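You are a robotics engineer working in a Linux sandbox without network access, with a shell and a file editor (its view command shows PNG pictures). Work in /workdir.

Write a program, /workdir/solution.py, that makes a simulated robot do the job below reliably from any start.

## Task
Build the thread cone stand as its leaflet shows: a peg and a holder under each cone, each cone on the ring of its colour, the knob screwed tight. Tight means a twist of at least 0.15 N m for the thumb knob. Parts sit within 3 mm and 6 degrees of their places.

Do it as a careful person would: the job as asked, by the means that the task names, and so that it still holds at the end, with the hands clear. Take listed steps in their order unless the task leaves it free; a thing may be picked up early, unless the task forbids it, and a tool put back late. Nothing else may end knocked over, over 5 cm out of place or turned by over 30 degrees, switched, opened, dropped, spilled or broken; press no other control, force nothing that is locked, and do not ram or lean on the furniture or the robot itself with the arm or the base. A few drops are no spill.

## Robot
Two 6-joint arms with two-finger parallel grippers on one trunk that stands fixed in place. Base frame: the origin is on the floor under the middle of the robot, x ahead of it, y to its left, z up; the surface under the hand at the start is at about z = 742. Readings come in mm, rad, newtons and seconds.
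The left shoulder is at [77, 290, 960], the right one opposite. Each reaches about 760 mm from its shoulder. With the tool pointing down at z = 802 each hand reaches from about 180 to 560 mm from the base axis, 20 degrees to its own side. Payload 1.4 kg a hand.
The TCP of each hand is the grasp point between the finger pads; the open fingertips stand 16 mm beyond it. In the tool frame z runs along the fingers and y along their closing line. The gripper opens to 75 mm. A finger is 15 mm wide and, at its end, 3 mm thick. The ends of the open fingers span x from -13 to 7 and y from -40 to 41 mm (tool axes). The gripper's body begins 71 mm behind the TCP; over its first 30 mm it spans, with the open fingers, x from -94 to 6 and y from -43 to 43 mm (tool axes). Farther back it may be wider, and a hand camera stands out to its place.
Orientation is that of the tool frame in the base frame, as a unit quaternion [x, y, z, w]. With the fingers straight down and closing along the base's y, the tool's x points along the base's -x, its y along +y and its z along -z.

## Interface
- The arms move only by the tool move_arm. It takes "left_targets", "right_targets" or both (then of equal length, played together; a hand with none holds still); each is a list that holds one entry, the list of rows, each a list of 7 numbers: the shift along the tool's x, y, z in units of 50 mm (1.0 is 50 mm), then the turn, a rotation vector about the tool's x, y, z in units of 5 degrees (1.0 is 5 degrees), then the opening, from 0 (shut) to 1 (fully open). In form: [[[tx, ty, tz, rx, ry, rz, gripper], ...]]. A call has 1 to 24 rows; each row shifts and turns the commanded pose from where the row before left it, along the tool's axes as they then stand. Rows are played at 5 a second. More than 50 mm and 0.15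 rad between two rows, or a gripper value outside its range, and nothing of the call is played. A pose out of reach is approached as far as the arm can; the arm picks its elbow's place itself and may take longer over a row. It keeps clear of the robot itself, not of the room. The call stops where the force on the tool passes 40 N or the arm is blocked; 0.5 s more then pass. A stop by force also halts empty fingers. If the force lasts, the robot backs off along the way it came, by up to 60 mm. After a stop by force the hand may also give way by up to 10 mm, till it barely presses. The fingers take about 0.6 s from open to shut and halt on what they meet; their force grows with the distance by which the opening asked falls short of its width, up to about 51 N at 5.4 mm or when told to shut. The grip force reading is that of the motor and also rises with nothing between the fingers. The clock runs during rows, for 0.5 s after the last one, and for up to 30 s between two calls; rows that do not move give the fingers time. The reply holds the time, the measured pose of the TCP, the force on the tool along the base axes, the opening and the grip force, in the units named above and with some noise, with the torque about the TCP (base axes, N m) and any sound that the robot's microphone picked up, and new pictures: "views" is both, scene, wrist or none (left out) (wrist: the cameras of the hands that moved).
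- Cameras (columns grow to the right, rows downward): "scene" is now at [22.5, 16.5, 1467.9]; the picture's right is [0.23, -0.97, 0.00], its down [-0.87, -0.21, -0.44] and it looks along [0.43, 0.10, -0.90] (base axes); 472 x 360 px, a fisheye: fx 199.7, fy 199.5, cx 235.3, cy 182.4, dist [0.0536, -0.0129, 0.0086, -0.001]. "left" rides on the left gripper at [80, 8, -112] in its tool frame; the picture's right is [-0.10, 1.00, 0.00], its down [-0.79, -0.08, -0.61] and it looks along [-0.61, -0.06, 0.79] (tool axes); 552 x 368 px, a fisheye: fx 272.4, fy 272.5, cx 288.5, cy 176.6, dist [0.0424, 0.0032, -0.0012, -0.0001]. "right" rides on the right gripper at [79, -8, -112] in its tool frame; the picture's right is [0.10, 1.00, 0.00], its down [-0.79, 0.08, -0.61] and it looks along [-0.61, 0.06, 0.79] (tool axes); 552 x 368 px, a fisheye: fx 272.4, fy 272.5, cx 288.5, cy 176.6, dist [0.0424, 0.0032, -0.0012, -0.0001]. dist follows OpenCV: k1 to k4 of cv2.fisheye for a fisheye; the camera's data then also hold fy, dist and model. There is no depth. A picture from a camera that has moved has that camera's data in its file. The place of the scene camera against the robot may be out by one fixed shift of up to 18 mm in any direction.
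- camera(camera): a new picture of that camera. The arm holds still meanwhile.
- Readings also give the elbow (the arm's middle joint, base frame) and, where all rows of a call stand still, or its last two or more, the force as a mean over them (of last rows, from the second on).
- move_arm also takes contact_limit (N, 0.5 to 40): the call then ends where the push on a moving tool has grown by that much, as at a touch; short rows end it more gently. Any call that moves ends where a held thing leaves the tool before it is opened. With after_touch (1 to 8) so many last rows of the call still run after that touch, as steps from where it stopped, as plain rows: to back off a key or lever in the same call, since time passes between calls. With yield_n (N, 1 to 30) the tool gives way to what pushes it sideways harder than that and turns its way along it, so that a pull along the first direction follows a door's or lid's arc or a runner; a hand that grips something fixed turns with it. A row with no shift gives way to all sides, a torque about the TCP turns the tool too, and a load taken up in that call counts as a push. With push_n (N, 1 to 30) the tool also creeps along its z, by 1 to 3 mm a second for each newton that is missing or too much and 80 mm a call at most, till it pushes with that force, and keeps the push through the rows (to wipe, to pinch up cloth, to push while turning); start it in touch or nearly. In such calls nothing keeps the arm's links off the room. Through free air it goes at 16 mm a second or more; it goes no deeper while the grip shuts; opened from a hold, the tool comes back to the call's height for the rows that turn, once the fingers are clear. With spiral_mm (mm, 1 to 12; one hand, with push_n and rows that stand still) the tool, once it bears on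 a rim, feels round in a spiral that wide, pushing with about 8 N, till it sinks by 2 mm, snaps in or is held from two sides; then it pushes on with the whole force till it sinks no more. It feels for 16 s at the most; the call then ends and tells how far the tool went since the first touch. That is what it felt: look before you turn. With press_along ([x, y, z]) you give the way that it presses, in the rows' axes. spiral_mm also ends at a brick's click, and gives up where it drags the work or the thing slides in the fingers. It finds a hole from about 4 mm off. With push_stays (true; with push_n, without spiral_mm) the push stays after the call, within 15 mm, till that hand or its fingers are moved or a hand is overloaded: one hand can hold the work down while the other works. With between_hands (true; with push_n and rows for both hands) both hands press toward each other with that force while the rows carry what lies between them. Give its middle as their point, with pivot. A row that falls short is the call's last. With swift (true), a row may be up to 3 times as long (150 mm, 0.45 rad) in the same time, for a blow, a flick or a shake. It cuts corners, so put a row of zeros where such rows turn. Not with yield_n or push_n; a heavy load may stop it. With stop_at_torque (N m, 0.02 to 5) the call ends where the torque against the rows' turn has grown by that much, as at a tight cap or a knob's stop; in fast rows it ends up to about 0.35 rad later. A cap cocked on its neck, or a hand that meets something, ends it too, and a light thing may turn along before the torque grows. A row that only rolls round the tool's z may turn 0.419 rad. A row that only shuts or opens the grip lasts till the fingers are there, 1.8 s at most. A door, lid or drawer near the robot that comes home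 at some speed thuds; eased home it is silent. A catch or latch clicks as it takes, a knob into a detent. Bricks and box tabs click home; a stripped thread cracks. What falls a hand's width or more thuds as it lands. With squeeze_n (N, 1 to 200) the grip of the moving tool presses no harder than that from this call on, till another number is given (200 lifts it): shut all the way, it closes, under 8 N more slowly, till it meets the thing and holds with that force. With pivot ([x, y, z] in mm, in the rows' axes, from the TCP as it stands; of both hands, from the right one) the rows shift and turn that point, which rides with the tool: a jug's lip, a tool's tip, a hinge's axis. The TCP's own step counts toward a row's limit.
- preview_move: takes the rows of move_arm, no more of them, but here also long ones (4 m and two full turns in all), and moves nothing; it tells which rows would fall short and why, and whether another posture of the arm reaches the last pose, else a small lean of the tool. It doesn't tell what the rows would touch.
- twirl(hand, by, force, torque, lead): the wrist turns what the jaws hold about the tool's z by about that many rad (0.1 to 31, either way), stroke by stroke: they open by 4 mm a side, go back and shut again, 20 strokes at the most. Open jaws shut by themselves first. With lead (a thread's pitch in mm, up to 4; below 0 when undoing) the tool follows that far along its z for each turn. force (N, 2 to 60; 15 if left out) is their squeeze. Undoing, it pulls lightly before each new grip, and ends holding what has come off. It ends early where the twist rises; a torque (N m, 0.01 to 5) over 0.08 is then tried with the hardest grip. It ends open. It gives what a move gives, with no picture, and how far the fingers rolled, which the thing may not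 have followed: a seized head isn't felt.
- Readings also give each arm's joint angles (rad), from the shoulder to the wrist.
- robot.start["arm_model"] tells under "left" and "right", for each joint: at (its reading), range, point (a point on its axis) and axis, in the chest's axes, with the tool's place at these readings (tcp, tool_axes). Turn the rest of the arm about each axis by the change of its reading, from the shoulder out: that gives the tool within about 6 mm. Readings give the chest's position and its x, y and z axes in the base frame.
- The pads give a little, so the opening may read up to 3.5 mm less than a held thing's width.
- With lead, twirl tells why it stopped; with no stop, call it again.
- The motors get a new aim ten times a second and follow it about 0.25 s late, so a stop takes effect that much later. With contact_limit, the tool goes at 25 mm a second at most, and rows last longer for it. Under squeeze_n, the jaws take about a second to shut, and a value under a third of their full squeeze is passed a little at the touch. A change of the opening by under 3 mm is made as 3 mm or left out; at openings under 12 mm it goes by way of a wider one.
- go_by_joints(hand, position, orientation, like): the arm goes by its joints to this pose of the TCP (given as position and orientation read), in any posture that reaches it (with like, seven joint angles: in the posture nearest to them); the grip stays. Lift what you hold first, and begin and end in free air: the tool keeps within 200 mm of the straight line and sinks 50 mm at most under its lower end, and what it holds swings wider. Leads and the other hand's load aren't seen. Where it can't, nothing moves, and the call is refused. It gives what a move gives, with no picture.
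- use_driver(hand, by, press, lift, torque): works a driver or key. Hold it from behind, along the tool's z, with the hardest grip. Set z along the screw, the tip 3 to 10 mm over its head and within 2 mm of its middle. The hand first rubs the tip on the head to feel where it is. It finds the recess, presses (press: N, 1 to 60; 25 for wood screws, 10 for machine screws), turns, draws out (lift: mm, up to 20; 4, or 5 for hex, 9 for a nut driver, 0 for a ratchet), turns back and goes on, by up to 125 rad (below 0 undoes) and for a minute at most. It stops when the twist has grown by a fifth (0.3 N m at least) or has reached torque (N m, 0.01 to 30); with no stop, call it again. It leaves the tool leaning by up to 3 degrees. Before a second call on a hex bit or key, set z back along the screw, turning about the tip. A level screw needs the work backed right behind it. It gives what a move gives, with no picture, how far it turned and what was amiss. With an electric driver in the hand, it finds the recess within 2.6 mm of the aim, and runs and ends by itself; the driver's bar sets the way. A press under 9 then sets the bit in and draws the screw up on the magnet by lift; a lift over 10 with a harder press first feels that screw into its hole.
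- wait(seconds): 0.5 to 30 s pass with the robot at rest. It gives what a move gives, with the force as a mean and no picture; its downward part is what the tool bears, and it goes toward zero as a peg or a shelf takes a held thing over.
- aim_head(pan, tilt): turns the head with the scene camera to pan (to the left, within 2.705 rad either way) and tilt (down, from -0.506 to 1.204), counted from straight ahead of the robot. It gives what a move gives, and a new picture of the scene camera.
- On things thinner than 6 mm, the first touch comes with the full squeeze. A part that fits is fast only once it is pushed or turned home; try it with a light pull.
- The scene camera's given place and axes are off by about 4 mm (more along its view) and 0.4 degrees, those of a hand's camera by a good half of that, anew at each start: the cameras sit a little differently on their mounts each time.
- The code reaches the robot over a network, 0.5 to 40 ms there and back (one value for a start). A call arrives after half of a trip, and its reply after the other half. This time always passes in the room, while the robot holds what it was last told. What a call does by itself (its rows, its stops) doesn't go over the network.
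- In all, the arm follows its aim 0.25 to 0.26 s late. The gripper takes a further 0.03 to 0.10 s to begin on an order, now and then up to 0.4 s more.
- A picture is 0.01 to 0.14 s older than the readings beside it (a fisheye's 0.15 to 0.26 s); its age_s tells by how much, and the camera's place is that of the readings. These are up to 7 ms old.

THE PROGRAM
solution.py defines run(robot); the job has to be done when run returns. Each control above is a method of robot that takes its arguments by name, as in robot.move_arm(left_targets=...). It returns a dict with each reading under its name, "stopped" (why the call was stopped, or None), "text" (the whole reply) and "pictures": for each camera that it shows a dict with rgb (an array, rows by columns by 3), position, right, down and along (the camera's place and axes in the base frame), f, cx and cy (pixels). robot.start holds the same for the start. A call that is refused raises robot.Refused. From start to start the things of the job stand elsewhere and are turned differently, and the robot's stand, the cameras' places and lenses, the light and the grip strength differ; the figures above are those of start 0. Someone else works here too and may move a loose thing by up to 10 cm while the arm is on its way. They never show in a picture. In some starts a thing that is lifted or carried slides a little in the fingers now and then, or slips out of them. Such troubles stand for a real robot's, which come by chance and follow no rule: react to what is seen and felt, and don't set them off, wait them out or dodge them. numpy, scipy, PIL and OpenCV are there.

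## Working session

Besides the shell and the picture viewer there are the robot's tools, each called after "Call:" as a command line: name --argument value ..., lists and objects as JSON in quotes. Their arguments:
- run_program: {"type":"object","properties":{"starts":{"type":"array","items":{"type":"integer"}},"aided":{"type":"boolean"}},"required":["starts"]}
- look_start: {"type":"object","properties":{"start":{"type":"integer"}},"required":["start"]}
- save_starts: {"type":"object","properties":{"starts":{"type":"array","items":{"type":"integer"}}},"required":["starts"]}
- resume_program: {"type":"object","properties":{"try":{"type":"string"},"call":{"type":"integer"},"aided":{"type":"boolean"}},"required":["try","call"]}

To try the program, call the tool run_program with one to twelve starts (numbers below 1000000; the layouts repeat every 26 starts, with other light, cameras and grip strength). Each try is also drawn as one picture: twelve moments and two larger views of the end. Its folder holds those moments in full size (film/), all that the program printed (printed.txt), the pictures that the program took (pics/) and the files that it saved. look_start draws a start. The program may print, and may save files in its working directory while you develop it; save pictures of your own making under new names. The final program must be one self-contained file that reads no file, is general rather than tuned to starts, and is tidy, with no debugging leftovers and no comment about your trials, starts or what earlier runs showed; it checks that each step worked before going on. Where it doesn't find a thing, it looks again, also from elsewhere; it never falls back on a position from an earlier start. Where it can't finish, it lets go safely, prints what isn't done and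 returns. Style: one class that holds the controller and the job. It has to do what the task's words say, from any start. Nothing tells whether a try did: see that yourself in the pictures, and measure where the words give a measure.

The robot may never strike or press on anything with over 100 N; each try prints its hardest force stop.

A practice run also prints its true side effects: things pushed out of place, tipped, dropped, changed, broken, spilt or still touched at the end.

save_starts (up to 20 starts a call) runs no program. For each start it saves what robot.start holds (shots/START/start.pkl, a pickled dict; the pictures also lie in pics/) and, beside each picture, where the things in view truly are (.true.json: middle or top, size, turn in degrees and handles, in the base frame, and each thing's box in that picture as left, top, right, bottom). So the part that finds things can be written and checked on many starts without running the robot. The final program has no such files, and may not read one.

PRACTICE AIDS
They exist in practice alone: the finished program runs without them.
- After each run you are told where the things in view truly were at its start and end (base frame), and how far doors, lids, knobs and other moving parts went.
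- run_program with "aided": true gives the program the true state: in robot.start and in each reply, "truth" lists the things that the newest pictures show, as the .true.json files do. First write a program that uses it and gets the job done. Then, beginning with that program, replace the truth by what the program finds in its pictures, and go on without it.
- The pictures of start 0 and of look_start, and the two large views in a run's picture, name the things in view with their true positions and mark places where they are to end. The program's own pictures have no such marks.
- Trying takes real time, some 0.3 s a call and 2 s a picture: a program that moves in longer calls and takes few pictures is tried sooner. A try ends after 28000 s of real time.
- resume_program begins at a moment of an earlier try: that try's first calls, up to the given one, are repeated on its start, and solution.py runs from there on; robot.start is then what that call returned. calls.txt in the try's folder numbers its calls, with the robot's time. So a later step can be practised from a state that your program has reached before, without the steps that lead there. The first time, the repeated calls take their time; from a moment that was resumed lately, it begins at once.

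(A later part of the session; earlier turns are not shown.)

View /workdir/v/a.png

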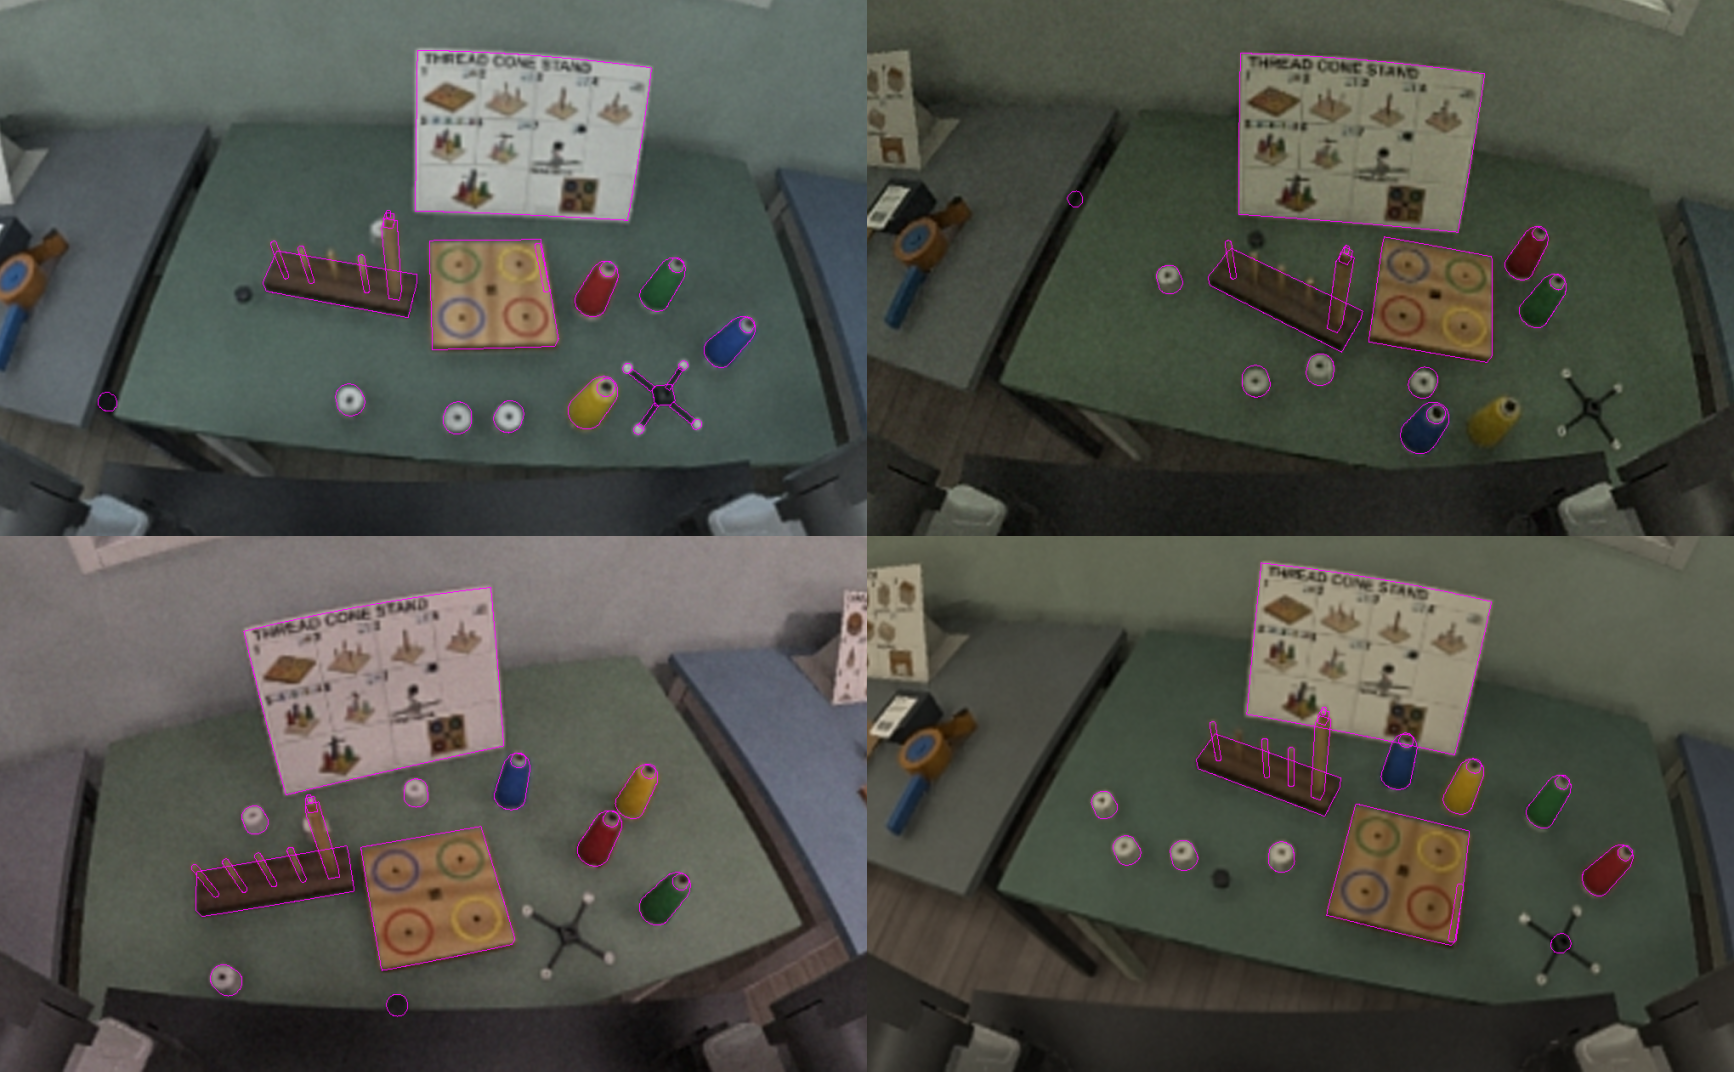

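```bash
cd /workdir && ls src dev && wc -l src/* && cat src/a_geom.py src/b_parts.py
```

```text
dev:
L.py
V.py
acc.py
aided.py
b.sh
cal.pkl
calfit.py
crops.py
data_27.pkl
data_29.pkl
data_33.pkl
data_35.pkl
data_38.pkl
data_40.pkl
data_48.pkl
dry.py
ed.py
fake.py
kin.py
lay.py
m0.py
m1.py
m2.py
m3.py
m4.py
mk.sh
mkdata.py
mont.py
n.sh
plan_test.py
sag.py
shape.py
st.py
t.py
t2.py
tags.py
vis.py
x1.py
x10.py
x11.py
x2.py
x3.py
x4.py
x5.py
x6.py
x7.py
x8.py
x9.py
xlib.py
ylib.py

src:
a_geom.py
b_parts.py
c_vision.py
d_motion.py
e_see.py
f_job.py
  152 src/a_geom.py
  171 src/b_parts.py
  280 src/c_vision.py
  256 src/d_motion.py
  184 src/e_see.py
  205 src/f_job.py
 1248 total
"""Build the thread cone stand in its leaflet's order: pegs, mast, holders, cones, cross, knob.

Lengths are in mm, angles in rad, forces in N. A pose is a 4 x 4 matrix in the robot's base frame; a part's own
frame has its origin in the middle of its foot and z along its axis.
"""
from types import SimpleNamespace as Record

import cv2
import numpy as np
from scipy.ndimage import uniform_filter1d
from scipy.optimize import least_squares, linear_sum_assignment
from scipy.sparse.csgraph import dijkstra
from scipy.spatial import ConvexHull
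from scipy.spatial.transform import Rotation

X, Y, Z = np.eye(3)


# ---------------------------------------------------------------------------------------------------- geometry

def unit(v):
    return v / np.maximum(np.linalg.norm(v, axis=-1, keepdims=True), 1e-9)


def shift(v):
    """Poses that move by v."""
    v = np.asarray(v, float)
    pose = np.tile(np.eye(4), v.shape[:-1] + (1, 1))
    pose[..., :3, 3] = v
    return pose


def turn(axis, angle=1.0):
    """Poses that turn by the rotation vectors angle * axis."""
    v = np.asarray(angle, float)[..., None] * axis
    pose = shift(0 * v)
    pose[..., :3, :3] = Rotation.from_rotvec(v.reshape(-1, 3)).as_matrix().reshape(v.shape + (3,))
    return pose


def inverse(pose):
    return np.linalg.inv(pose)


def origin(pose):
    return pose[..., :3, 3]


def carry(pose, points):
    """Points given in a pose's frame, seen from outside it."""
    return np.asarray(points, float) @ np.swapaxes(pose[..., :3, :3], -1, -2) + (
        origin(pose)[..., None, :] if pose.ndim > 2 else origin(pose))


def rotation_vector(pose):
    return Rotation.from_matrix(pose[..., :3, :3].reshape(-1, 3, 3)).as_rotvec().reshape(pose.shape[:-2] + (3,))


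def about(point, motion):
    """A motion whose turning takes place about the point."""
    return shift(point) @ motion @ shift(-np.asarray(point))


def heading(pose):
    return np.arctan2(pose[1, 0], pose[0, 0])


# ---------------------------------------------------------------------------------------------------- the robot

JOINT_LOW = np.array([-2.583, -1.535, 0.55, -1.535, 0.035, -2.059])
JOINT_HIGH = np.array([3.019, 2.059, 3.054, 1.535, 3.106, 2.059])
STIFFNESS = np.array([80, 80, 80, 10, 10, 10]) * 1e3  # of the joints, N mm per rad
UPPER_ARM, FOREARM, FOREARM_BEND, WRIST_LINK = 264.0, 252.25, 0.2402, 74.0
HAND_OFFSET = np.array([44.0, 0.0, 166.3])
PARKED = np.array([-1.3, -0.3, 1.7, 1.3, 1.57, 0.0])
FULL_GAP = 75.0


def chain(arm, q):
    """The tool's pose, and the middles of shoulder, elbow, wrist and swivel, at the joint angles q."""
    side, q = arm.side, np.asarray(q, float)
    yaw, pitch = side * q[..., 0], q[..., 1] + q[..., 2] + q[..., 3]
    outward = np.stack([np.cos(yaw), np.sin(yaw), 0 * yaw], -1)
    points = [20 * outward]
    for length, angle in ((UPPER_ARM, q[..., 1]), (FOREARM, q[..., 1] + q[..., 2] - FOREARM_BEND),
                          (WRIST_LINK, pitch)):
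        points.append(points[-1] + length * (outward * np.sin(angle)[..., None] + Z * np.cos(angle)[..., None]))
    axes = turn(Z, yaw) @ turn(Y, pitch) @ turn(X, side * (q[..., 4] - np.pi / 2)) @ turn(Z, side * q[..., 5])
    return arm.root @ shift(points[-1]) @ axes @ shift(HAND_OFFSET), [carry(arm.root, point) for point in points]


def tool_at(arm, q):
    return chain(arm, q)[0]


def joints_for(arm, tool):
    """The joint angles that put the tool at these poses; the elbow comes out straight where they are too far."""
    side, tool = arm.side, inverse(arm.root) @ tool
    swivel = origin(tool @ shift(-HAND_OFFSET))
    yaw = np.arctan2(swivel[..., 1], swivel[..., 0])
    axes = turn(Z, -yaw) @ tool
    pitch = np.arctan2(axes[..., 0, 2], axes[..., 2, 2]) % (2 * np.pi)
    out = np.hypot(swivel[..., 0], swivel[..., 1]) - 20 - WRIST_LINK * np.sin(pitch)
    up = swivel[..., 2] - WRIST_LINK * np.cos(pitch)
    bend = np.arccos(np.clip((out ** 2 + up ** 2 - UPPER_ARM ** 2 - FOREARM ** 2) / (2 * UPPER_ARM * FOREARM), -1, 1))
    lift = np.arctan2(out, up) - np.arctan2(FOREARM * np.sin(bend), UPPER_ARM + FOREARM * np.cos(bend))
    return np.stack([side * yaw, lift, bend + FOREARM_BEND, pitch - lift - bend - FOREARM_BEND,
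                     np.pi / 2 + side * np.arcsin(np.clip(-axes[..., 1, 2], -1, 1)),
                     side * np.arctan2(axes[..., 1, 0], axes[..., 1, 1])], -1)


def joint_room(q):
    """How far the nearest joint is from the end of its range."""
    return np.minimum(q - JOINT_LOW, JOINT_HIGH - q).min(-1)


def joint_give(arm, q, point, force, torque=(0, 0, 0)):
    """How far the soft joints' aims must lie beyond q for the tool to exert a force at a point, and a torque."""
    motions = tool_at(arm, q + 1e-5 * np.eye(6)) @ inverse(tool_at(arm, q))
    moves = carry(motions, [point])[:, 0] - point
    return (moves @ force + rotation_vector(motions) @ torque) / 1e-5 / STIFFNESS


def sag(arm, q):
    """How far the joints bend under the hand's weight, unseen by their motors."""
    return joint_give(arm, q, carry(tool_at(arm, q), [-30, 0, -100]), -1.1 * Z)


def hand_balls(gap):
    """Balls (x, y, z, radius) that fill the hand, in the tool's frame. The fingertips come first."""
    balls = []
    for z, radius, xs in ((13, 3, (-3, 4)), (4, 4.5, (-11, -4, 3)), (-8, 6, (-21, -10, 1)), (-21, 8, (-31, -16, -1)),
                          (-36, 10.5, (-48, -26, -4)), (-52, 13, (-83, -57, -31, -6))):
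        balls += [(x, side * (gap / 2 + radius), z, radius) for x in xs for side in (-1, 1)]
    balls += [(x, y, -78, 16) for x in (-80, -56, -32, -8) for y in (-28, 0, 28)]
    balls += [(-44, 0, z, 32) for z in (-105, -135, -165)]
    balls += [(x, 0, -122, 9) for x in (-4, 14, 32, 50, 66)] + [(87, 0, -121, 24)]
    return np.array(balls, float)


FINGERTIP_BALLS = 10


def arm_balls(arm, q, in_hand):
    """Middles and radii of balls that fill hand and arm at the joint angles q; those of the hand come first."""
    tool, (shoulder, elbow, wrist, swivel) = chain(arm, q)
    motor = unit(np.cross(swivel - wrist, np.cross(Z, shoulder - origin(arm.root))))
    links = [(swivel + 60 * motor, 36), (swivel, 36), (wrist, 42)]
    links += [(wrist + share * (elbow - wrist), 48) for share in (0.25, 0.5, 0.75, 1)]
    links += [(elbow + share * (shoulder - elbow), 50) for share in (0.3, 0.6, 1)]
    middles = np.concatenate([carry(tool, in_hand[:, :3]), np.stack([middle for middle, _ in links], -2)], -2)
    return middles, np.r_[in_hand[:, 3], [radius for _, radius in links]]


# ---------------------------------------------------------------------------------------------------- the things

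def solid(tint, frame, half, corners, slope=None):
    """A convex piece of a thing: its faces and edges for the cameras, its half sizes for keeping clear."""
    corners = carry(frame, corners)
    hull = ConvexHull(corners)
    edges = np.array([[*np.delete(hull.simplices[a], k), a, b] for a, others in enumerate(hull.neighbors)
                      for k, b in enumerate(others) if a < b and hull.equations[a, :3] @ hull.equations[b, :3] < 0.9999])
    return Record(tint=tint, frame=frame, half=np.array(half), slope=slope, corners=corners, ends=corners[edges[:, :2]],
                  sides=hull.equations[edges[:, 2:]], faces=np.unique(hull.equations.round(5), axis=0))


def drum(tint, *profile, at=(0, 0), facets=32):
    """A round piece; its profile is given as (height, radius) from the foot up."""
    heights, radii = np.transpose(profile)
    middle, ring = (heights[0] + heights[-1]) / 2, turn(Z, np.arange(facets) * 2 * np.pi / facets)[:, :3, 0]
    corners = np.vstack([radius * ring + (height - middle) * Z for height, radius in profile])
    slope = (np.diff(radii) / np.diff(heights))[np.diff(heights).argmax()]
    radius = (radii - slope * (heights - middle)).max()
    return solid(tint, shift([*at, middle]), [radius, radius, heights[-1] - middle], corners, slope)


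def slab(tint, low, high, length, width=None, angle=0.0, at=(0, 0), lean=0.0):
    half = np.array([length, width or length, high - low]) / 2
    corners = np.array([(x, y, z) for x in (-1, 1) for y in (-1, 1) for z in (-1, 1)]) * half
    return solid(tint, shift([*at, low + half[2]]) @ turn(Z, angle) @ turn(Y, lean), half, corners)


def edge_marks(pieces):
    """Short steps along all edges of a shape: middle, step, the two faces that meet there, and the piece's number."""
    spacing = np.ptp(pieces[0].corners, axis=0).max() ** 0.5 / 2.5
    marks = []
    for number, piece in enumerate(pieces):
        for (a, b), sides in zip(piece.ends, piece.sides):
            count = int(np.linalg.norm(b - a) / spacing) + 1 if piece.tint else 0
            marks += [(a + (k + 0.5) * (b - a) / count, (b - a) / count, sides, number) for k in range(count)]
    return [np.array(values) for values in zip(*marks)]


def distance(piece, points):
    """How far points, given in a piece's own frame, lie outside it."""
    beyond = np.abs(points) - piece.half
    if piece.slope is not None:
        radius = piece.half[0] + piece.slope * np.clip(points[..., 2], -piece.half[2], piece.half[2])
        beyond = np.stack([np.hypot(points[..., 0], points[..., 1]) - radius, beyond[..., 2]], -1)
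    return np.linalg.norm(np.maximum(beyond, 0), axis=-1) + np.minimum(beyond.max(-1), 0)


RINGS = {"blue": (-52, 52), "green": (52, 52), "red": (-52, -52), "yellow": (52, -52)}
RING_RADIUS, BASE_TOP = 33.62, 26.0
RACK_SLOTS, RACK_FLOOR = (-100, -50, 0, 50, 100), 6.0
PEG_FOOT, MAST_FOOT, MAST_SHOULDER, TENON_TOP, MAST_LENGTH = 8.0, 8.0, 185.0, 202.0, 212.0

SHAPES = {
    "base": [slab("wood", 0, BASE_TOP, 200)],
    "rack": [slab("brown", 0, 26, 255, 70)],
    "leaflet": [slab("white", -17, 282, 4, 420, at=(-25, 0), lean=0.49)],
    "peg": [drum("wood", (0, 5), (95, 5))],
    "mast": [slab("wood", 0, MAST_SHOULDER, 18), slab("wood", MAST_SHOULDER, TENON_TOP, 12),
             drum(None, (TENON_TOP, 3), (MAST_LENGTH, 3))],
    "holder": [drum("white", (0, 21.4), (28, 19.4))],
    "cone": [drum("thread", (5, 28), (92, 22), (103.5, 18)), drum("white", (103.5, 12.2), (114, 10.6))],
    "cross": [slab("black", 0, 18, 27.8)]
             + [slab("black", 0, 6, 47, 8, np.arctan2(y, x), at=(0.59 * x, 0.59 * y)) for x, y in RINGS.values()]
             + [drum("white", (0, 7.3), (8, 7.3), at=at, facets=16) for at in RINGS.values()],
    "knob": [drum("black", (0, 12.3), (7, 14.8), (19, 14.7))],
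    "trunk": [slab(None, 810, 850, 250, 880, at=(38, 0)), drum(None, (860, 40), (1520, 40), at=(-35, 0))],
}
EDGE_MARKS = {kind: edge_marks(pieces) for kind, pieces in SHAPES.items()}
SHOULDER = drum(None, (-100, 72), (45, 72))


def hand_pieces(gap):
    """The fingers and the gripper's body as its own camera sees them, in the tool's frame."""
    levels = [(16, (-4, 6), 2), (-22, (-38, 7), 14), (-58, (-95, 7), 30)]
    fingers = [np.array([(x, side * (gap / 2 + y), z) for z, xs, thick in levels for x in xs for y in (0, thick)], float)
               for side in (-1, 1)]
    return [solid(None, np.eye(4), 0, corners) for corners in fingers] + [slab(None, -140, -60, 100, 80, at=(-44, 0))]


def column(radius, low, high, count):
    return [(0, 0, z, radius) for z in np.linspace(low, high, count)]


# For each kind of part:
#   height, width  its length, and its width where it is gripped
#   sides          how many ways round it can be gripped and set down (a round part counts as many)
#   grip           the height on its axis that is gripped, and how far beyond the TCP the fingers touch it
#   squeeze        the grip force
#   foot           its foot's height in the finished stand
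#   entry          how far above that place it meets what it goes into or onto
#   clear          how far above that place it is free of all that
#   lean, drag     the lean with which its rim is hooked in, and the way it is then drawn along the lean
#   push           the force that sends it home
#   balls          balls that fill it, for keeping it clear while it is carried
KINDS = {
    "peg": Record(rests=[90], height=95, width=10, sides=24, grip=(73, 0), squeeze=200, foot=PEG_FOOT, entry=BASE_TOP - PEG_FOOT,
                  clear=BASE_TOP - PEG_FOOT, lean=0.22, drag=4.0, push=30, balls=column(6, 6, 89, 9)),
    "mast": Record(rests=[90], height=212, width=18, sides=4, grip=(160, 0), squeeze=200, foot=MAST_FOOT,
                   entry=BASE_TOP - MAST_FOOT, clear=BASE_TOP - MAST_FOOT, lean=0.12, drag=5.0, push=30,
                   balls=column(13, 12, 200, 12)),
    "holder": Record(rests=[0, 94], height=28, width=42, sides=24, grip=(16.5, 6), squeeze=200, foot=BASE_TOP,
                     entry=PEG_FOOT + 95 - BASE_TOP, clear=PEG_FOOT + 95 - BASE_TOP, lean=0.22, drag=-4.0, push=12,
                     balls=column(24, 16, 16, 1)),
    "cone": Record(rests=[0, 94], height=114, width=45, sides=24, grip=(85, 0), squeeze=20, foot=BASE_TOP, entry=28,
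                   clear=PEG_FOOT + 95 - BASE_TOP, lean=0.0, drag=0.0, push=6,
                   balls=column(33, 22, 22, 1) + column(28, 50, 90, 3)),
    "cross": Record(rests=[0, 180], height=18, width=26, sides=4, grip=(16, 8), squeeze=200, foot=MAST_FOOT + MAST_SHOULDER,
                    entry=TENON_TOP - MAST_SHOULDER, clear=MAST_LENGTH - MAST_SHOULDER, lean=0.12, drag=-2.0, push=12,
                    balls=column(16, 12, 12, 1) + [(x * k, y * k, 9, 9) for x, y in RINGS.values()
                                                   for k in (0.4, 0.6, 0.8, 1)]),
    "knob": Record(rests=[0, 90, 180], height=19, width=30, sides=24, grip=(13, 8), squeeze=200, foot=MAST_FOOT + MAST_SHOULDER + 18,
                   entry=MAST_LENGTH - MAST_SHOULDER - 18, clear=MAST_LENGTH - MAST_SHOULDER - 18, lean=0.2, drag=-2.0, push=5,
                   balls=column(16, 12, 12, 1)),
}
TILTS = np.radians([-20, -10, 0, 10, 20, 30, 40, 50, 60])
ROOMY, TRAVEL_ROOM, LEAST_ROOM = 30.0, 22.0, 5.0


def on_table(points, margin=0):
    """Whether the points lie over the part of the table that the arms can work on."""
    return (np.abs(points[..., 0] - 460) < 340 + margin) & (np.abs(points[..., 1]) < 640 + margin)


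def open_gap(kind):
    return min(KINDS[kind].width + 24, FULL_GAP)


def hover_height(kind):
    """How far the hand rises from its grip till the fingertips are well over the part's top."""
    spec = KINDS[kind]
    return spec.height - spec.grip[0] - spec.grip[1] + 40


def grip_poses(kind, tilts):
    """The tool's poses in a part's frame, for each tilt against the part's axis and each way round."""
    spec = KINDS[kind]
    rounds = turn(Z, np.arange(spec.sides) * 2 * np.pi / spec.sides)
    return rounds @ (shift(spec.grip[0] * Z) @ turn(Y, np.pi - tilts) @ shift(-spec.grip[1] * Z))[:, None]


def new_thing(kind, pose=None, colour=None):
    """pose is None while the thing is missing; seen_from is how near it has been seen; seat is its place on the base."""
    return Record(kind=kind, colour=colour, pieces=SHAPES[kind], pose=pose, seen_from=np.inf, seat=None)


def corners(thing):
    return np.vstack([piece.corners for piece in thing.pieces])


def middle(thing):
    return carry(thing.pose, (corners(thing).min(0) + corners(thing).max(0)) / 2)


def room_at(points, things):
    """How far the points lie outside the nearest of the things."""
    return np.min([distance(piece, carry(inverse(thing.pose @ piece.frame), points))
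                   for thing in things for piece in thing.pieces], 0)


def resting_poses(thing):
    """The ways in which a thing can rest on a floor, with its middle over the origin."""
    for tip in KINDS[thing.kind].rests if thing.kind in KINDS else [0]:
        points = carry(turn(Y, np.radians(tip)), corners(thing))
        yield shift(-np.r_[(points.min(0) + points.max(0))[:2] / 2, points[:, 2].min()]) @ turn(Y, np.radians(tip))


def name(part):
    return f"{part.colour} cone" if part.colour else part.kind
```

```bash
cd /workdir && cat src/c_vision.py
```

```text
# ---------------------------------------------------------------------------------------------------- seeing

# How each ring differs from the wood round it, in log(red / green) and log(green / blue).
RING_HUES = {"blue": (-0.74, -1.0), "green": (-0.85, 0.15), "red": (0.85, -0.39), "yellow": (-0.14, 0.83)}


def camera_pose(picture):
    axes = Rotation.from_matrix(np.array([picture["right"], picture["down"], picture["along"]], float).T)
    return shift(picture["position"]) @ turn(axes.as_rotvec())


def new_view(picture, pose):
    """A picture with its lens and pose; tone holds log(red / green), log(green / blue) and log brightness."""
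    rgb = cv2.GaussianBlur(picture["rgb"].astype(np.float32), (0, 0), 0.6)
    mix = np.array([[1, -1, 0], [0, 1, -1], [1 / 3, 1 / 3, 1 / 3]], np.float32).T
    view = Record(pose=pose, colours=rgb @ mix, tone=np.log(rgb + 8) @ mix, layers={},
                  focal=np.array([picture["f"], picture["fy"]]), centre=np.array([picture["cx"], picture["cy"]]),
                  lens=np.r_[picture["dist"][::-1], 1])
    view.rgb = picture["rgb"]  #dbg
    view.cells = rays(view, np.mgrid[0.5:rgb.shape[1]:2, 0.5:rgb.shape[0]:2].T)
    return view


def project(view, points, pose=None):
    local = carry(inverse(view.pose if pose is None else pose), points)
    off = np.hypot(local[..., 0], local[..., 1]) + 1e-9
    angle = np.minimum(np.arctan2(off, local[..., 2]), 1.5)
    return view.centre + view.focal * local[..., :2] * (angle * np.polyval(view.lens, angle ** 2) / off)[..., None]


def rays(view, pixels):
    flat = (np.asarray(pixels, float) - view.centre) / view.focal
    angle = bent = np.linalg.norm(flat, axis=-1) + 1e-9
    for _ in range(6):
        angle = bent / np.polyval(view.lens, angle ** 2)
    local = np.concatenate([flat * (np.sin(angle) / bent)[..., None], np.cos(angle)[..., None]], -1)
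    return local @ view.pose[:3, :3].T


def sample(image, pixels):
    flat = np.asarray(pixels, np.float32).reshape(-1, 2)
    padded = np.vstack([flat, np.zeros((1024 - len(flat) % 1024, 2), np.float32)]).reshape(-1, 1024, 2)
    values = cv2.remap(image, padded, None, cv2.INTER_LINEAR, borderMode=cv2.BORDER_REPLICATE)
    return values.reshape((-1,) + image.shape[2:])[:len(flat)].reshape(np.shape(pixels)[:-1] + image.shape[2:])


def at_cells(cells, pixels):
    index = np.clip((pixels + 0.5) // 2, 0, np.array(cells.shape[1::-1]) - 1).astype(int)
    return cells[index[..., 1], index[..., 0]]


def in_picture(view, pixels, margin=3):
    half = np.array(view.tone.shape[1::-1]) / 2 - 0.5
    off = np.abs(pixels - half) + margin
    return np.all(off < half, -1) & (np.linalg.norm(off / view.focal, axis=-1) < 1.09)


def ring_marks(count=48):
    """Points along the middle of the base's rings, the outward direction there, and what to weigh the tone by."""
    outward = turn(Z, np.arange(count) * 2 * np.pi / count)[:, :3, 0]
    points = np.vstack([np.r_[at, BASE_TOP] + RING_RADIUS * outward for at in RINGS.values()])
    hues = np.repeat([(*RING_HUES[colour], 0) for colour in RINGS], count, 0)
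    return points, np.tile(outward, (len(RINGS), 1)), hues / (hues ** 2).sum(1, keepdims=True)


def ring_scores(view, cameras):
    """How well the rings show, for each of many camera poses in the base's frame."""
    points, outward, hues = (marks[::3] for marks in ring_marks())
    pixels = project(view, np.vstack([points, points - 6.5 * outward, points + 6.5 * outward]), cameras)
    pixels = pixels.reshape(len(cameras), 3, -1, 2)
    strength = (sample(view.tone, pixels) * hues).sum(-1)
    return (np.clip(strength[:, 0] - strength[:, 1:].max(1), 0, 0.7) * in_picture(view, pixels[:, 0])).mean(1)


def turned_to_rings(view, pose):
    """Of the four poses that give the base the same outline, the one that puts each ring's colour in its place."""
    poses, (points, _, hues) = pose @ turn(Z, np.arange(4) * np.pi / 2), ring_marks()
    return poses[(sample(view.tone, project(view, points, inverse(poses) @ view.pose)) * hues).sum((1, 2)).argmax()]


def fit_rings(view, camera):
    """Refine a camera's pose in the base's frame from the four rings. Returns it with the share of the rings seen."""
    points, outward, hues = ring_marks()
    for reach in (7, 3, 2):
        steps = np.arange(-reach - 7, reach + 7.01, 0.25)
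        pixels = project(view, points[:, None] + steps[:, None] * outward[:, None], camera[None])
        strength = (sample(view.tone, pixels) * hues[:, None]).sum(-1)
        smooth = uniform_filter1d(strength, 17, axis=1)
        ridge = smooth[:, 24:-24] - np.maximum(smooth[:, :-48], smooth[:, 48:])
        window = ridge.argmax(1)[:, None] + np.arange(49)
        profile = np.take_along_axis(strength, window, 1)
        before, after = profile[:, :5].mean(1), profile[:, -5:].mean(1)
        seen = (ridge.max(1) > 0.4) & in_picture(view, pixels).all(1) & (np.abs(before - after) < 0.3)
        if seen.sum() < 20:
            return camera, 0.0
        profile = profile - np.linspace(before, after, 49).T
        weight = np.clip(profile / np.maximum(profile.max(1, keepdims=True), 1e-3) - 0.25, 1e-6, 0.5)
        found = project(view, points + np.average(steps[window], 1, weight)[:, None] * outward, camera)[seen]
        along = unit(project(view, points + np.cross(Z, outward), camera) - project(view, points, camera))[seen]
        across = along[:, ::-1] * [-1, 1]
        fit = least_squares(lambda x: ((project(view, points[seen], camera @ nudge(x)) - found) * across).sum(1),
                            np.zeros(6), loss="cauchy", f_scale=0.5)
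        camera = camera @ nudge(fit.x)
    return camera, (np.abs(fit.fun) < 0.7).sum() / len(points)


def nudge(x):
    """A small motion: three shifts in mm, then three turns in degrees."""
    return shift(x[..., :3]) @ turn(np.radians(x[..., 3:]))


def grid(*axes):
    return np.stack(np.meshgrid(*axes, indexing="ij"), -1).reshape(-1, len(axes))


def depths(eye, sights, things):
    """How far off each line of sight meets one of the things; endless where it meets none."""
    result = np.full(sights.shape[:-1], np.inf)
    for thing in things:
        start, ways = carry(inverse(thing.pose), eye), sights @ thing.pose[:3, :3]
        for piece in thing.pieces:
            away = piece.corners.mean(0) - start
            beside = away @ away - ((piece.corners - start - away) ** 2).sum(1).max()
            near = ways @ away >= (np.sqrt(beside) if beside > 0 else -np.inf)
            toward = piece.faces[:, :3] @ ways[near].T + 1e-9
            meets = -(piece.faces @ np.r_[start, 1])[:, None] / toward
            enter, leave = np.where(toward < 0, meets, 0).max(0), np.where(toward > 0, meets, np.inf).min(0)
            result[near] = np.minimum(result[near], np.where(enter < leave, enter, np.inf))
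    return result


def depth_map(view, things):
    """For each cell of 2 x 2 pixels, how far off the nearest of the things is."""
    keys = [(thing.kind, thing.pose.tobytes()) for thing in things]
    view.layers.update({key: depths(origin(view.pose), view.cells, [thing])
                        for key, thing in zip(keys, things) if key not in view.layers})
    return np.min([view.layers[key] for key in keys], 0)


def on_level(view, height):
    """Where each cell's line of sight comes down to a height."""
    return origin(view.pose) + view.cells * (height - view.pose[2, 3]) / np.minimum(view.cells[..., 2:], -1e-3)


# What things look like against the table's top: the middle of their tone, and its spread.
TINTS = {
    "table": ((0, 0, -0.1), (0.035, 0.035, 0.25)),
    "white": ((0.15, -0.05, 0.4), (0.06, 0.07, 0.33)),
    "black": ((0.10, -0.09, -0.95), (0.07, 0.08, 0.36)),
    "wood": ((0.40, 0.28, 0.0), (0.07, 0.1, 0.4)),
    "brown": ((0.37, 0.09, -0.55), (0.07, 0.08, 0.35)),
    "blue": ((-0.28, -0.62, -0.4), (0.13, 0.16, 0.4)),
    "green": ((-0.46, 0.37, -0.5), (0.13, 0.14, 0.4)),
    "red": ((1.2, -0.12, -0.6), (0.22, 0.2, 0.4)),
    "yellow": ((0.35, 1.15, -0.2), (0.11, 0.2, 0.4)),
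}
FOUND, GONE = 0.45, 0.3  # shares of its outline that are borne out, for a thing to count as there or as not there


def likeness(tones, tints):
    """From 0 to 1: whether these tones are of their tints, rather than of the table or of anything else."""
    own, table = (np.exp(-0.5 * (((tones - tint[..., 0, :]) / tint[..., 1, :]) ** 2).sum(-1))
                  for tint in (np.asarray(tints), np.array(TINTS["table"])))
    return own / (own + table + 0.02)


def tints_of(thing):
    return [thing.colour if piece.tint == "thread" else piece.tint for piece in thing.pieces]


def outline(view, thing, poses):
    """Points of the outline that a thing has in a view, for each of many poses."""
    points, steps, sides, pieces = EDGE_MARKS[thing.kind]
    eye = origin(view.pose)
    facing = np.moveaxis(sides @ (inverse(poses) @ np.r_[eye, 1]).T, -1, 0) > 0
    which, mark = np.nonzero(facing[..., 0] != facing[..., 1])
    points = np.einsum("nij,nj->ni", poses[which, :3, :3], points[mark]) + origin(poses)[which]
    steps, bulges = (np.einsum("nij,nj->ni", poses[which, :3, :3], v[mark]) for v in (steps, sides[..., :3].sum(1)))
    outward = np.cross(steps, unit(points - eye))
    away = np.linalg.norm(points - eye, axis=1)
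    return Record(which=which, points=points, away=away, pixel=away / view.focal[0], piece=pieces[mark],
                  length=np.linalg.norm(outward, axis=1), outward=unit(outward * (outward * bulges).sum(1)[:, None]),
                  tints=np.array([TINTS[tint or "table"] for tint in tints_of(thing)])[pieces[mark]],
                  depth=np.array([piece.half.min() for piece in thing.pieces])[pieces[mark]])


def match(view, thing, poses, hidden, reach=0):
    """For each pose: how much of the outline in sight is borne out, to within reach; and how much is in sight."""
    line = outline(view, thing, poses)
    reach = np.maximum(reach, 1.5 * line.pixel)
    inner = project(view, line.points - np.minimum(reach, line.depth)[:, None] * line.outward)
    outer = project(view, line.points + reach[:, None] * line.outward)
    shown = in_picture(view, outer) & (np.minimum(at_cells(hidden, inner), at_cells(hidden, outer)) > line.away - 4 - 2 * reach)
    inside, outside = sample(view.tone, inner), sample(view.tone, outer)
    contrast = np.minimum((((inside - outside) / [0.13, 0.13, 0.35]) ** 2).sum(1), 1)
    whole, in_sight, borne_out = (np.bincount(line.which, line.length * weight, len(poses))
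                                  for weight in (1, shown, shown * contrast * likeness(inside, line.tints)))
    return borne_out / (0.9 * in_sight + 0.1 * whole + 1e-6), in_sight / (whole + 1e-6)


def find_edges(view, thing, pose, others, reach):
    """Outline points with an edge within reach (pixels), the planes through eye and edge, and their weights."""
    line, eye = outline(view, thing, pose[None]), origin(view.pose)
    steps = np.arange(-reach - 2, reach + 2.01, 0.25)
    pixels = project(view, line.points[:, None] + np.outer(line.pixel, steps)[..., None] * line.outward[:, None], view.pose[None])
    beside = [unit(line.points + k * line.pixel[:, None] * line.outward - eye) for k in (1, 3, -2)]
    shown = in_picture(view, pixels).all(1) & np.isinf(depths(eye, beside[0], [Record(pose=pose, pieces=thing.pieces)]))
    shown &= depths(eye, np.array(beside), others).min(0) > line.away - 2 - 6 * line.pixel
    colours = sample(view.colours, pixels)
    slope = np.linalg.norm(colours[:, 10:-6] - colours[:, 6:-10], axis=-1)
    alike = likeness(sample(view.tone, pixels), line.tints[:, None])
    merit = np.sqrt(slope) * (0.1 + alike[:, :-16]) * (1.5 - alike[:, 16:]) * (1 - 0.3 * (steps[8:-8] / reach) ** 2)
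    peaks = (slope >= np.roll(slope, 1, 1)) & (slope >= np.roll(slope, -1, 1))
    peaks[:, [0, -1]] = False
    best = (merit * peaks).argmax(1)
    top = slope[np.arange(len(best)), best]
    weight = np.maximum(slope - 0.7 * top[:, None], 1e-9) * (np.abs(np.arange(slope.shape[1]) - best[:, None]) <= 5)
    offset = np.average(np.broadcast_to(steps[8:-8], slope.shape), 1, weight) * line.pixel
    keep = shown & (best > 0)
    sights = unit(line.points + offset[:, None] * line.outward - eye)
    normals = unit(line.outward - sights * (line.outward * sights).sum(1)[:, None])
    trust = np.sqrt(np.minimum(line.length / line.pixel, 6) / 6) * np.minimum(top / 6, 1)
    return carry(inverse(pose), line.points[keep]), (normals / line.pixel[:, None])[keep], trust[keep]


def seek(view, thing, others, frame, spreads, starts=None):
    """The pose at which a thing's outline suits a view best. It is tried with nudges in a frame, about spreads wide."""
    random, spreads, hidden = np.random.default_rng(0), np.asarray(spreads, float), depth_map(view, others)
    tried, scale = np.zeros((1, 6)) if starts is None else starts, 1.0
    while True:
        reach = 0.7 * scale * spreads[:3].max()
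        tried = np.vstack([tried, tried[random.integers(len(tried), size=150)] + random.normal(size=(150, 6)) * scale * spreads])
        scores = match(view, thing, frame @ nudge(tried) @ inverse(frame) @ thing.pose, hidden, reach)[0]
        if starts is None:
            scores -= 0.004 * ((tried / (spreads + 1e-9)) ** 2).sum(1)
        tried, scale = tried[np.argsort(-scores)[:12]], 0.65 * scale
        if reach < 0.8:
            return tried[0]


def locate(view, thing, others, frame, spreads, starts=None):
    """As seek, then fitted to the picture's edges; with how much of its outline is borne out, and is in sight."""
    spreads, x = np.asarray(spreads, float), seek(view, thing, others, frame, spreads, starts)
    expected = np.zeros(6) if starts is None else x

    def posed(y):
        return frame @ nudge(expected + y[:6] * spreads) @ inverse(frame) @ thing.pose

    def misfit(y):
        """The last of the unknowns is how much all edges seem to lie outward."""
        gaps = trust * (((carry(posed(y), points) - origin(view.pose)) * normals).sum(1) + 0.3 * y[6])
        return np.r_[y, np.sign(gaps) * np.sqrt(np.log1p((gaps / 0.6) ** 2))]

    y = np.r_[(x - expected) / (spreads + 1e-9), 0]
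    for reach in (4, 2.5, 2):
        points, normals, trust = find_edges(view, thing, posed(y), others, reach)
        y = least_squares(misfit, y, max_nfev=10).x
    score, shown = match(view, thing, posed(y)[None], depth_map(view, others))
    return Record(pose=posed(y), score=score[0], shown=shown[0])


def fit_arm(arm, angles, cameras, target):
    """An arm's joint offsets, root and camera mount, from where its camera was at these angles, looking at a target."""
    spreads = np.array([0.5, 0.5, 0.5, 2, 1.5, 2.5, 12, 12, 12, 0.4, 1, 0.4, 2.5, 2.5, 3, 0.25, 0.25, 0.25])
    targets = carry(inverse(cameras), [target])

    def model(x):
        x = x * spreads
        return Record(side=arm.side, offsets=np.radians(x[:6]), root=arm.root @ nudge(x[6:12]),
                      mount=arm.mount @ nudge(x[12:]))

    def misfit(x):
        tried = model(x)
        errors = inverse(cameras) @ tool_at(tried, angles + tried.offsets) @ tried.mount
        return np.r_[x, (carry(errors, targets) - targets).ravel() / 0.55, np.degrees(rotation_vector(errors)).ravel() / 0.12]

    fit = least_squares(misfit, np.zeros(len(spreads)), loss="soft_l1", f_scale=2)
    return model(fit.x), np.sqrt(np.mean(fit.fun[len(spreads):] ** 2))
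```

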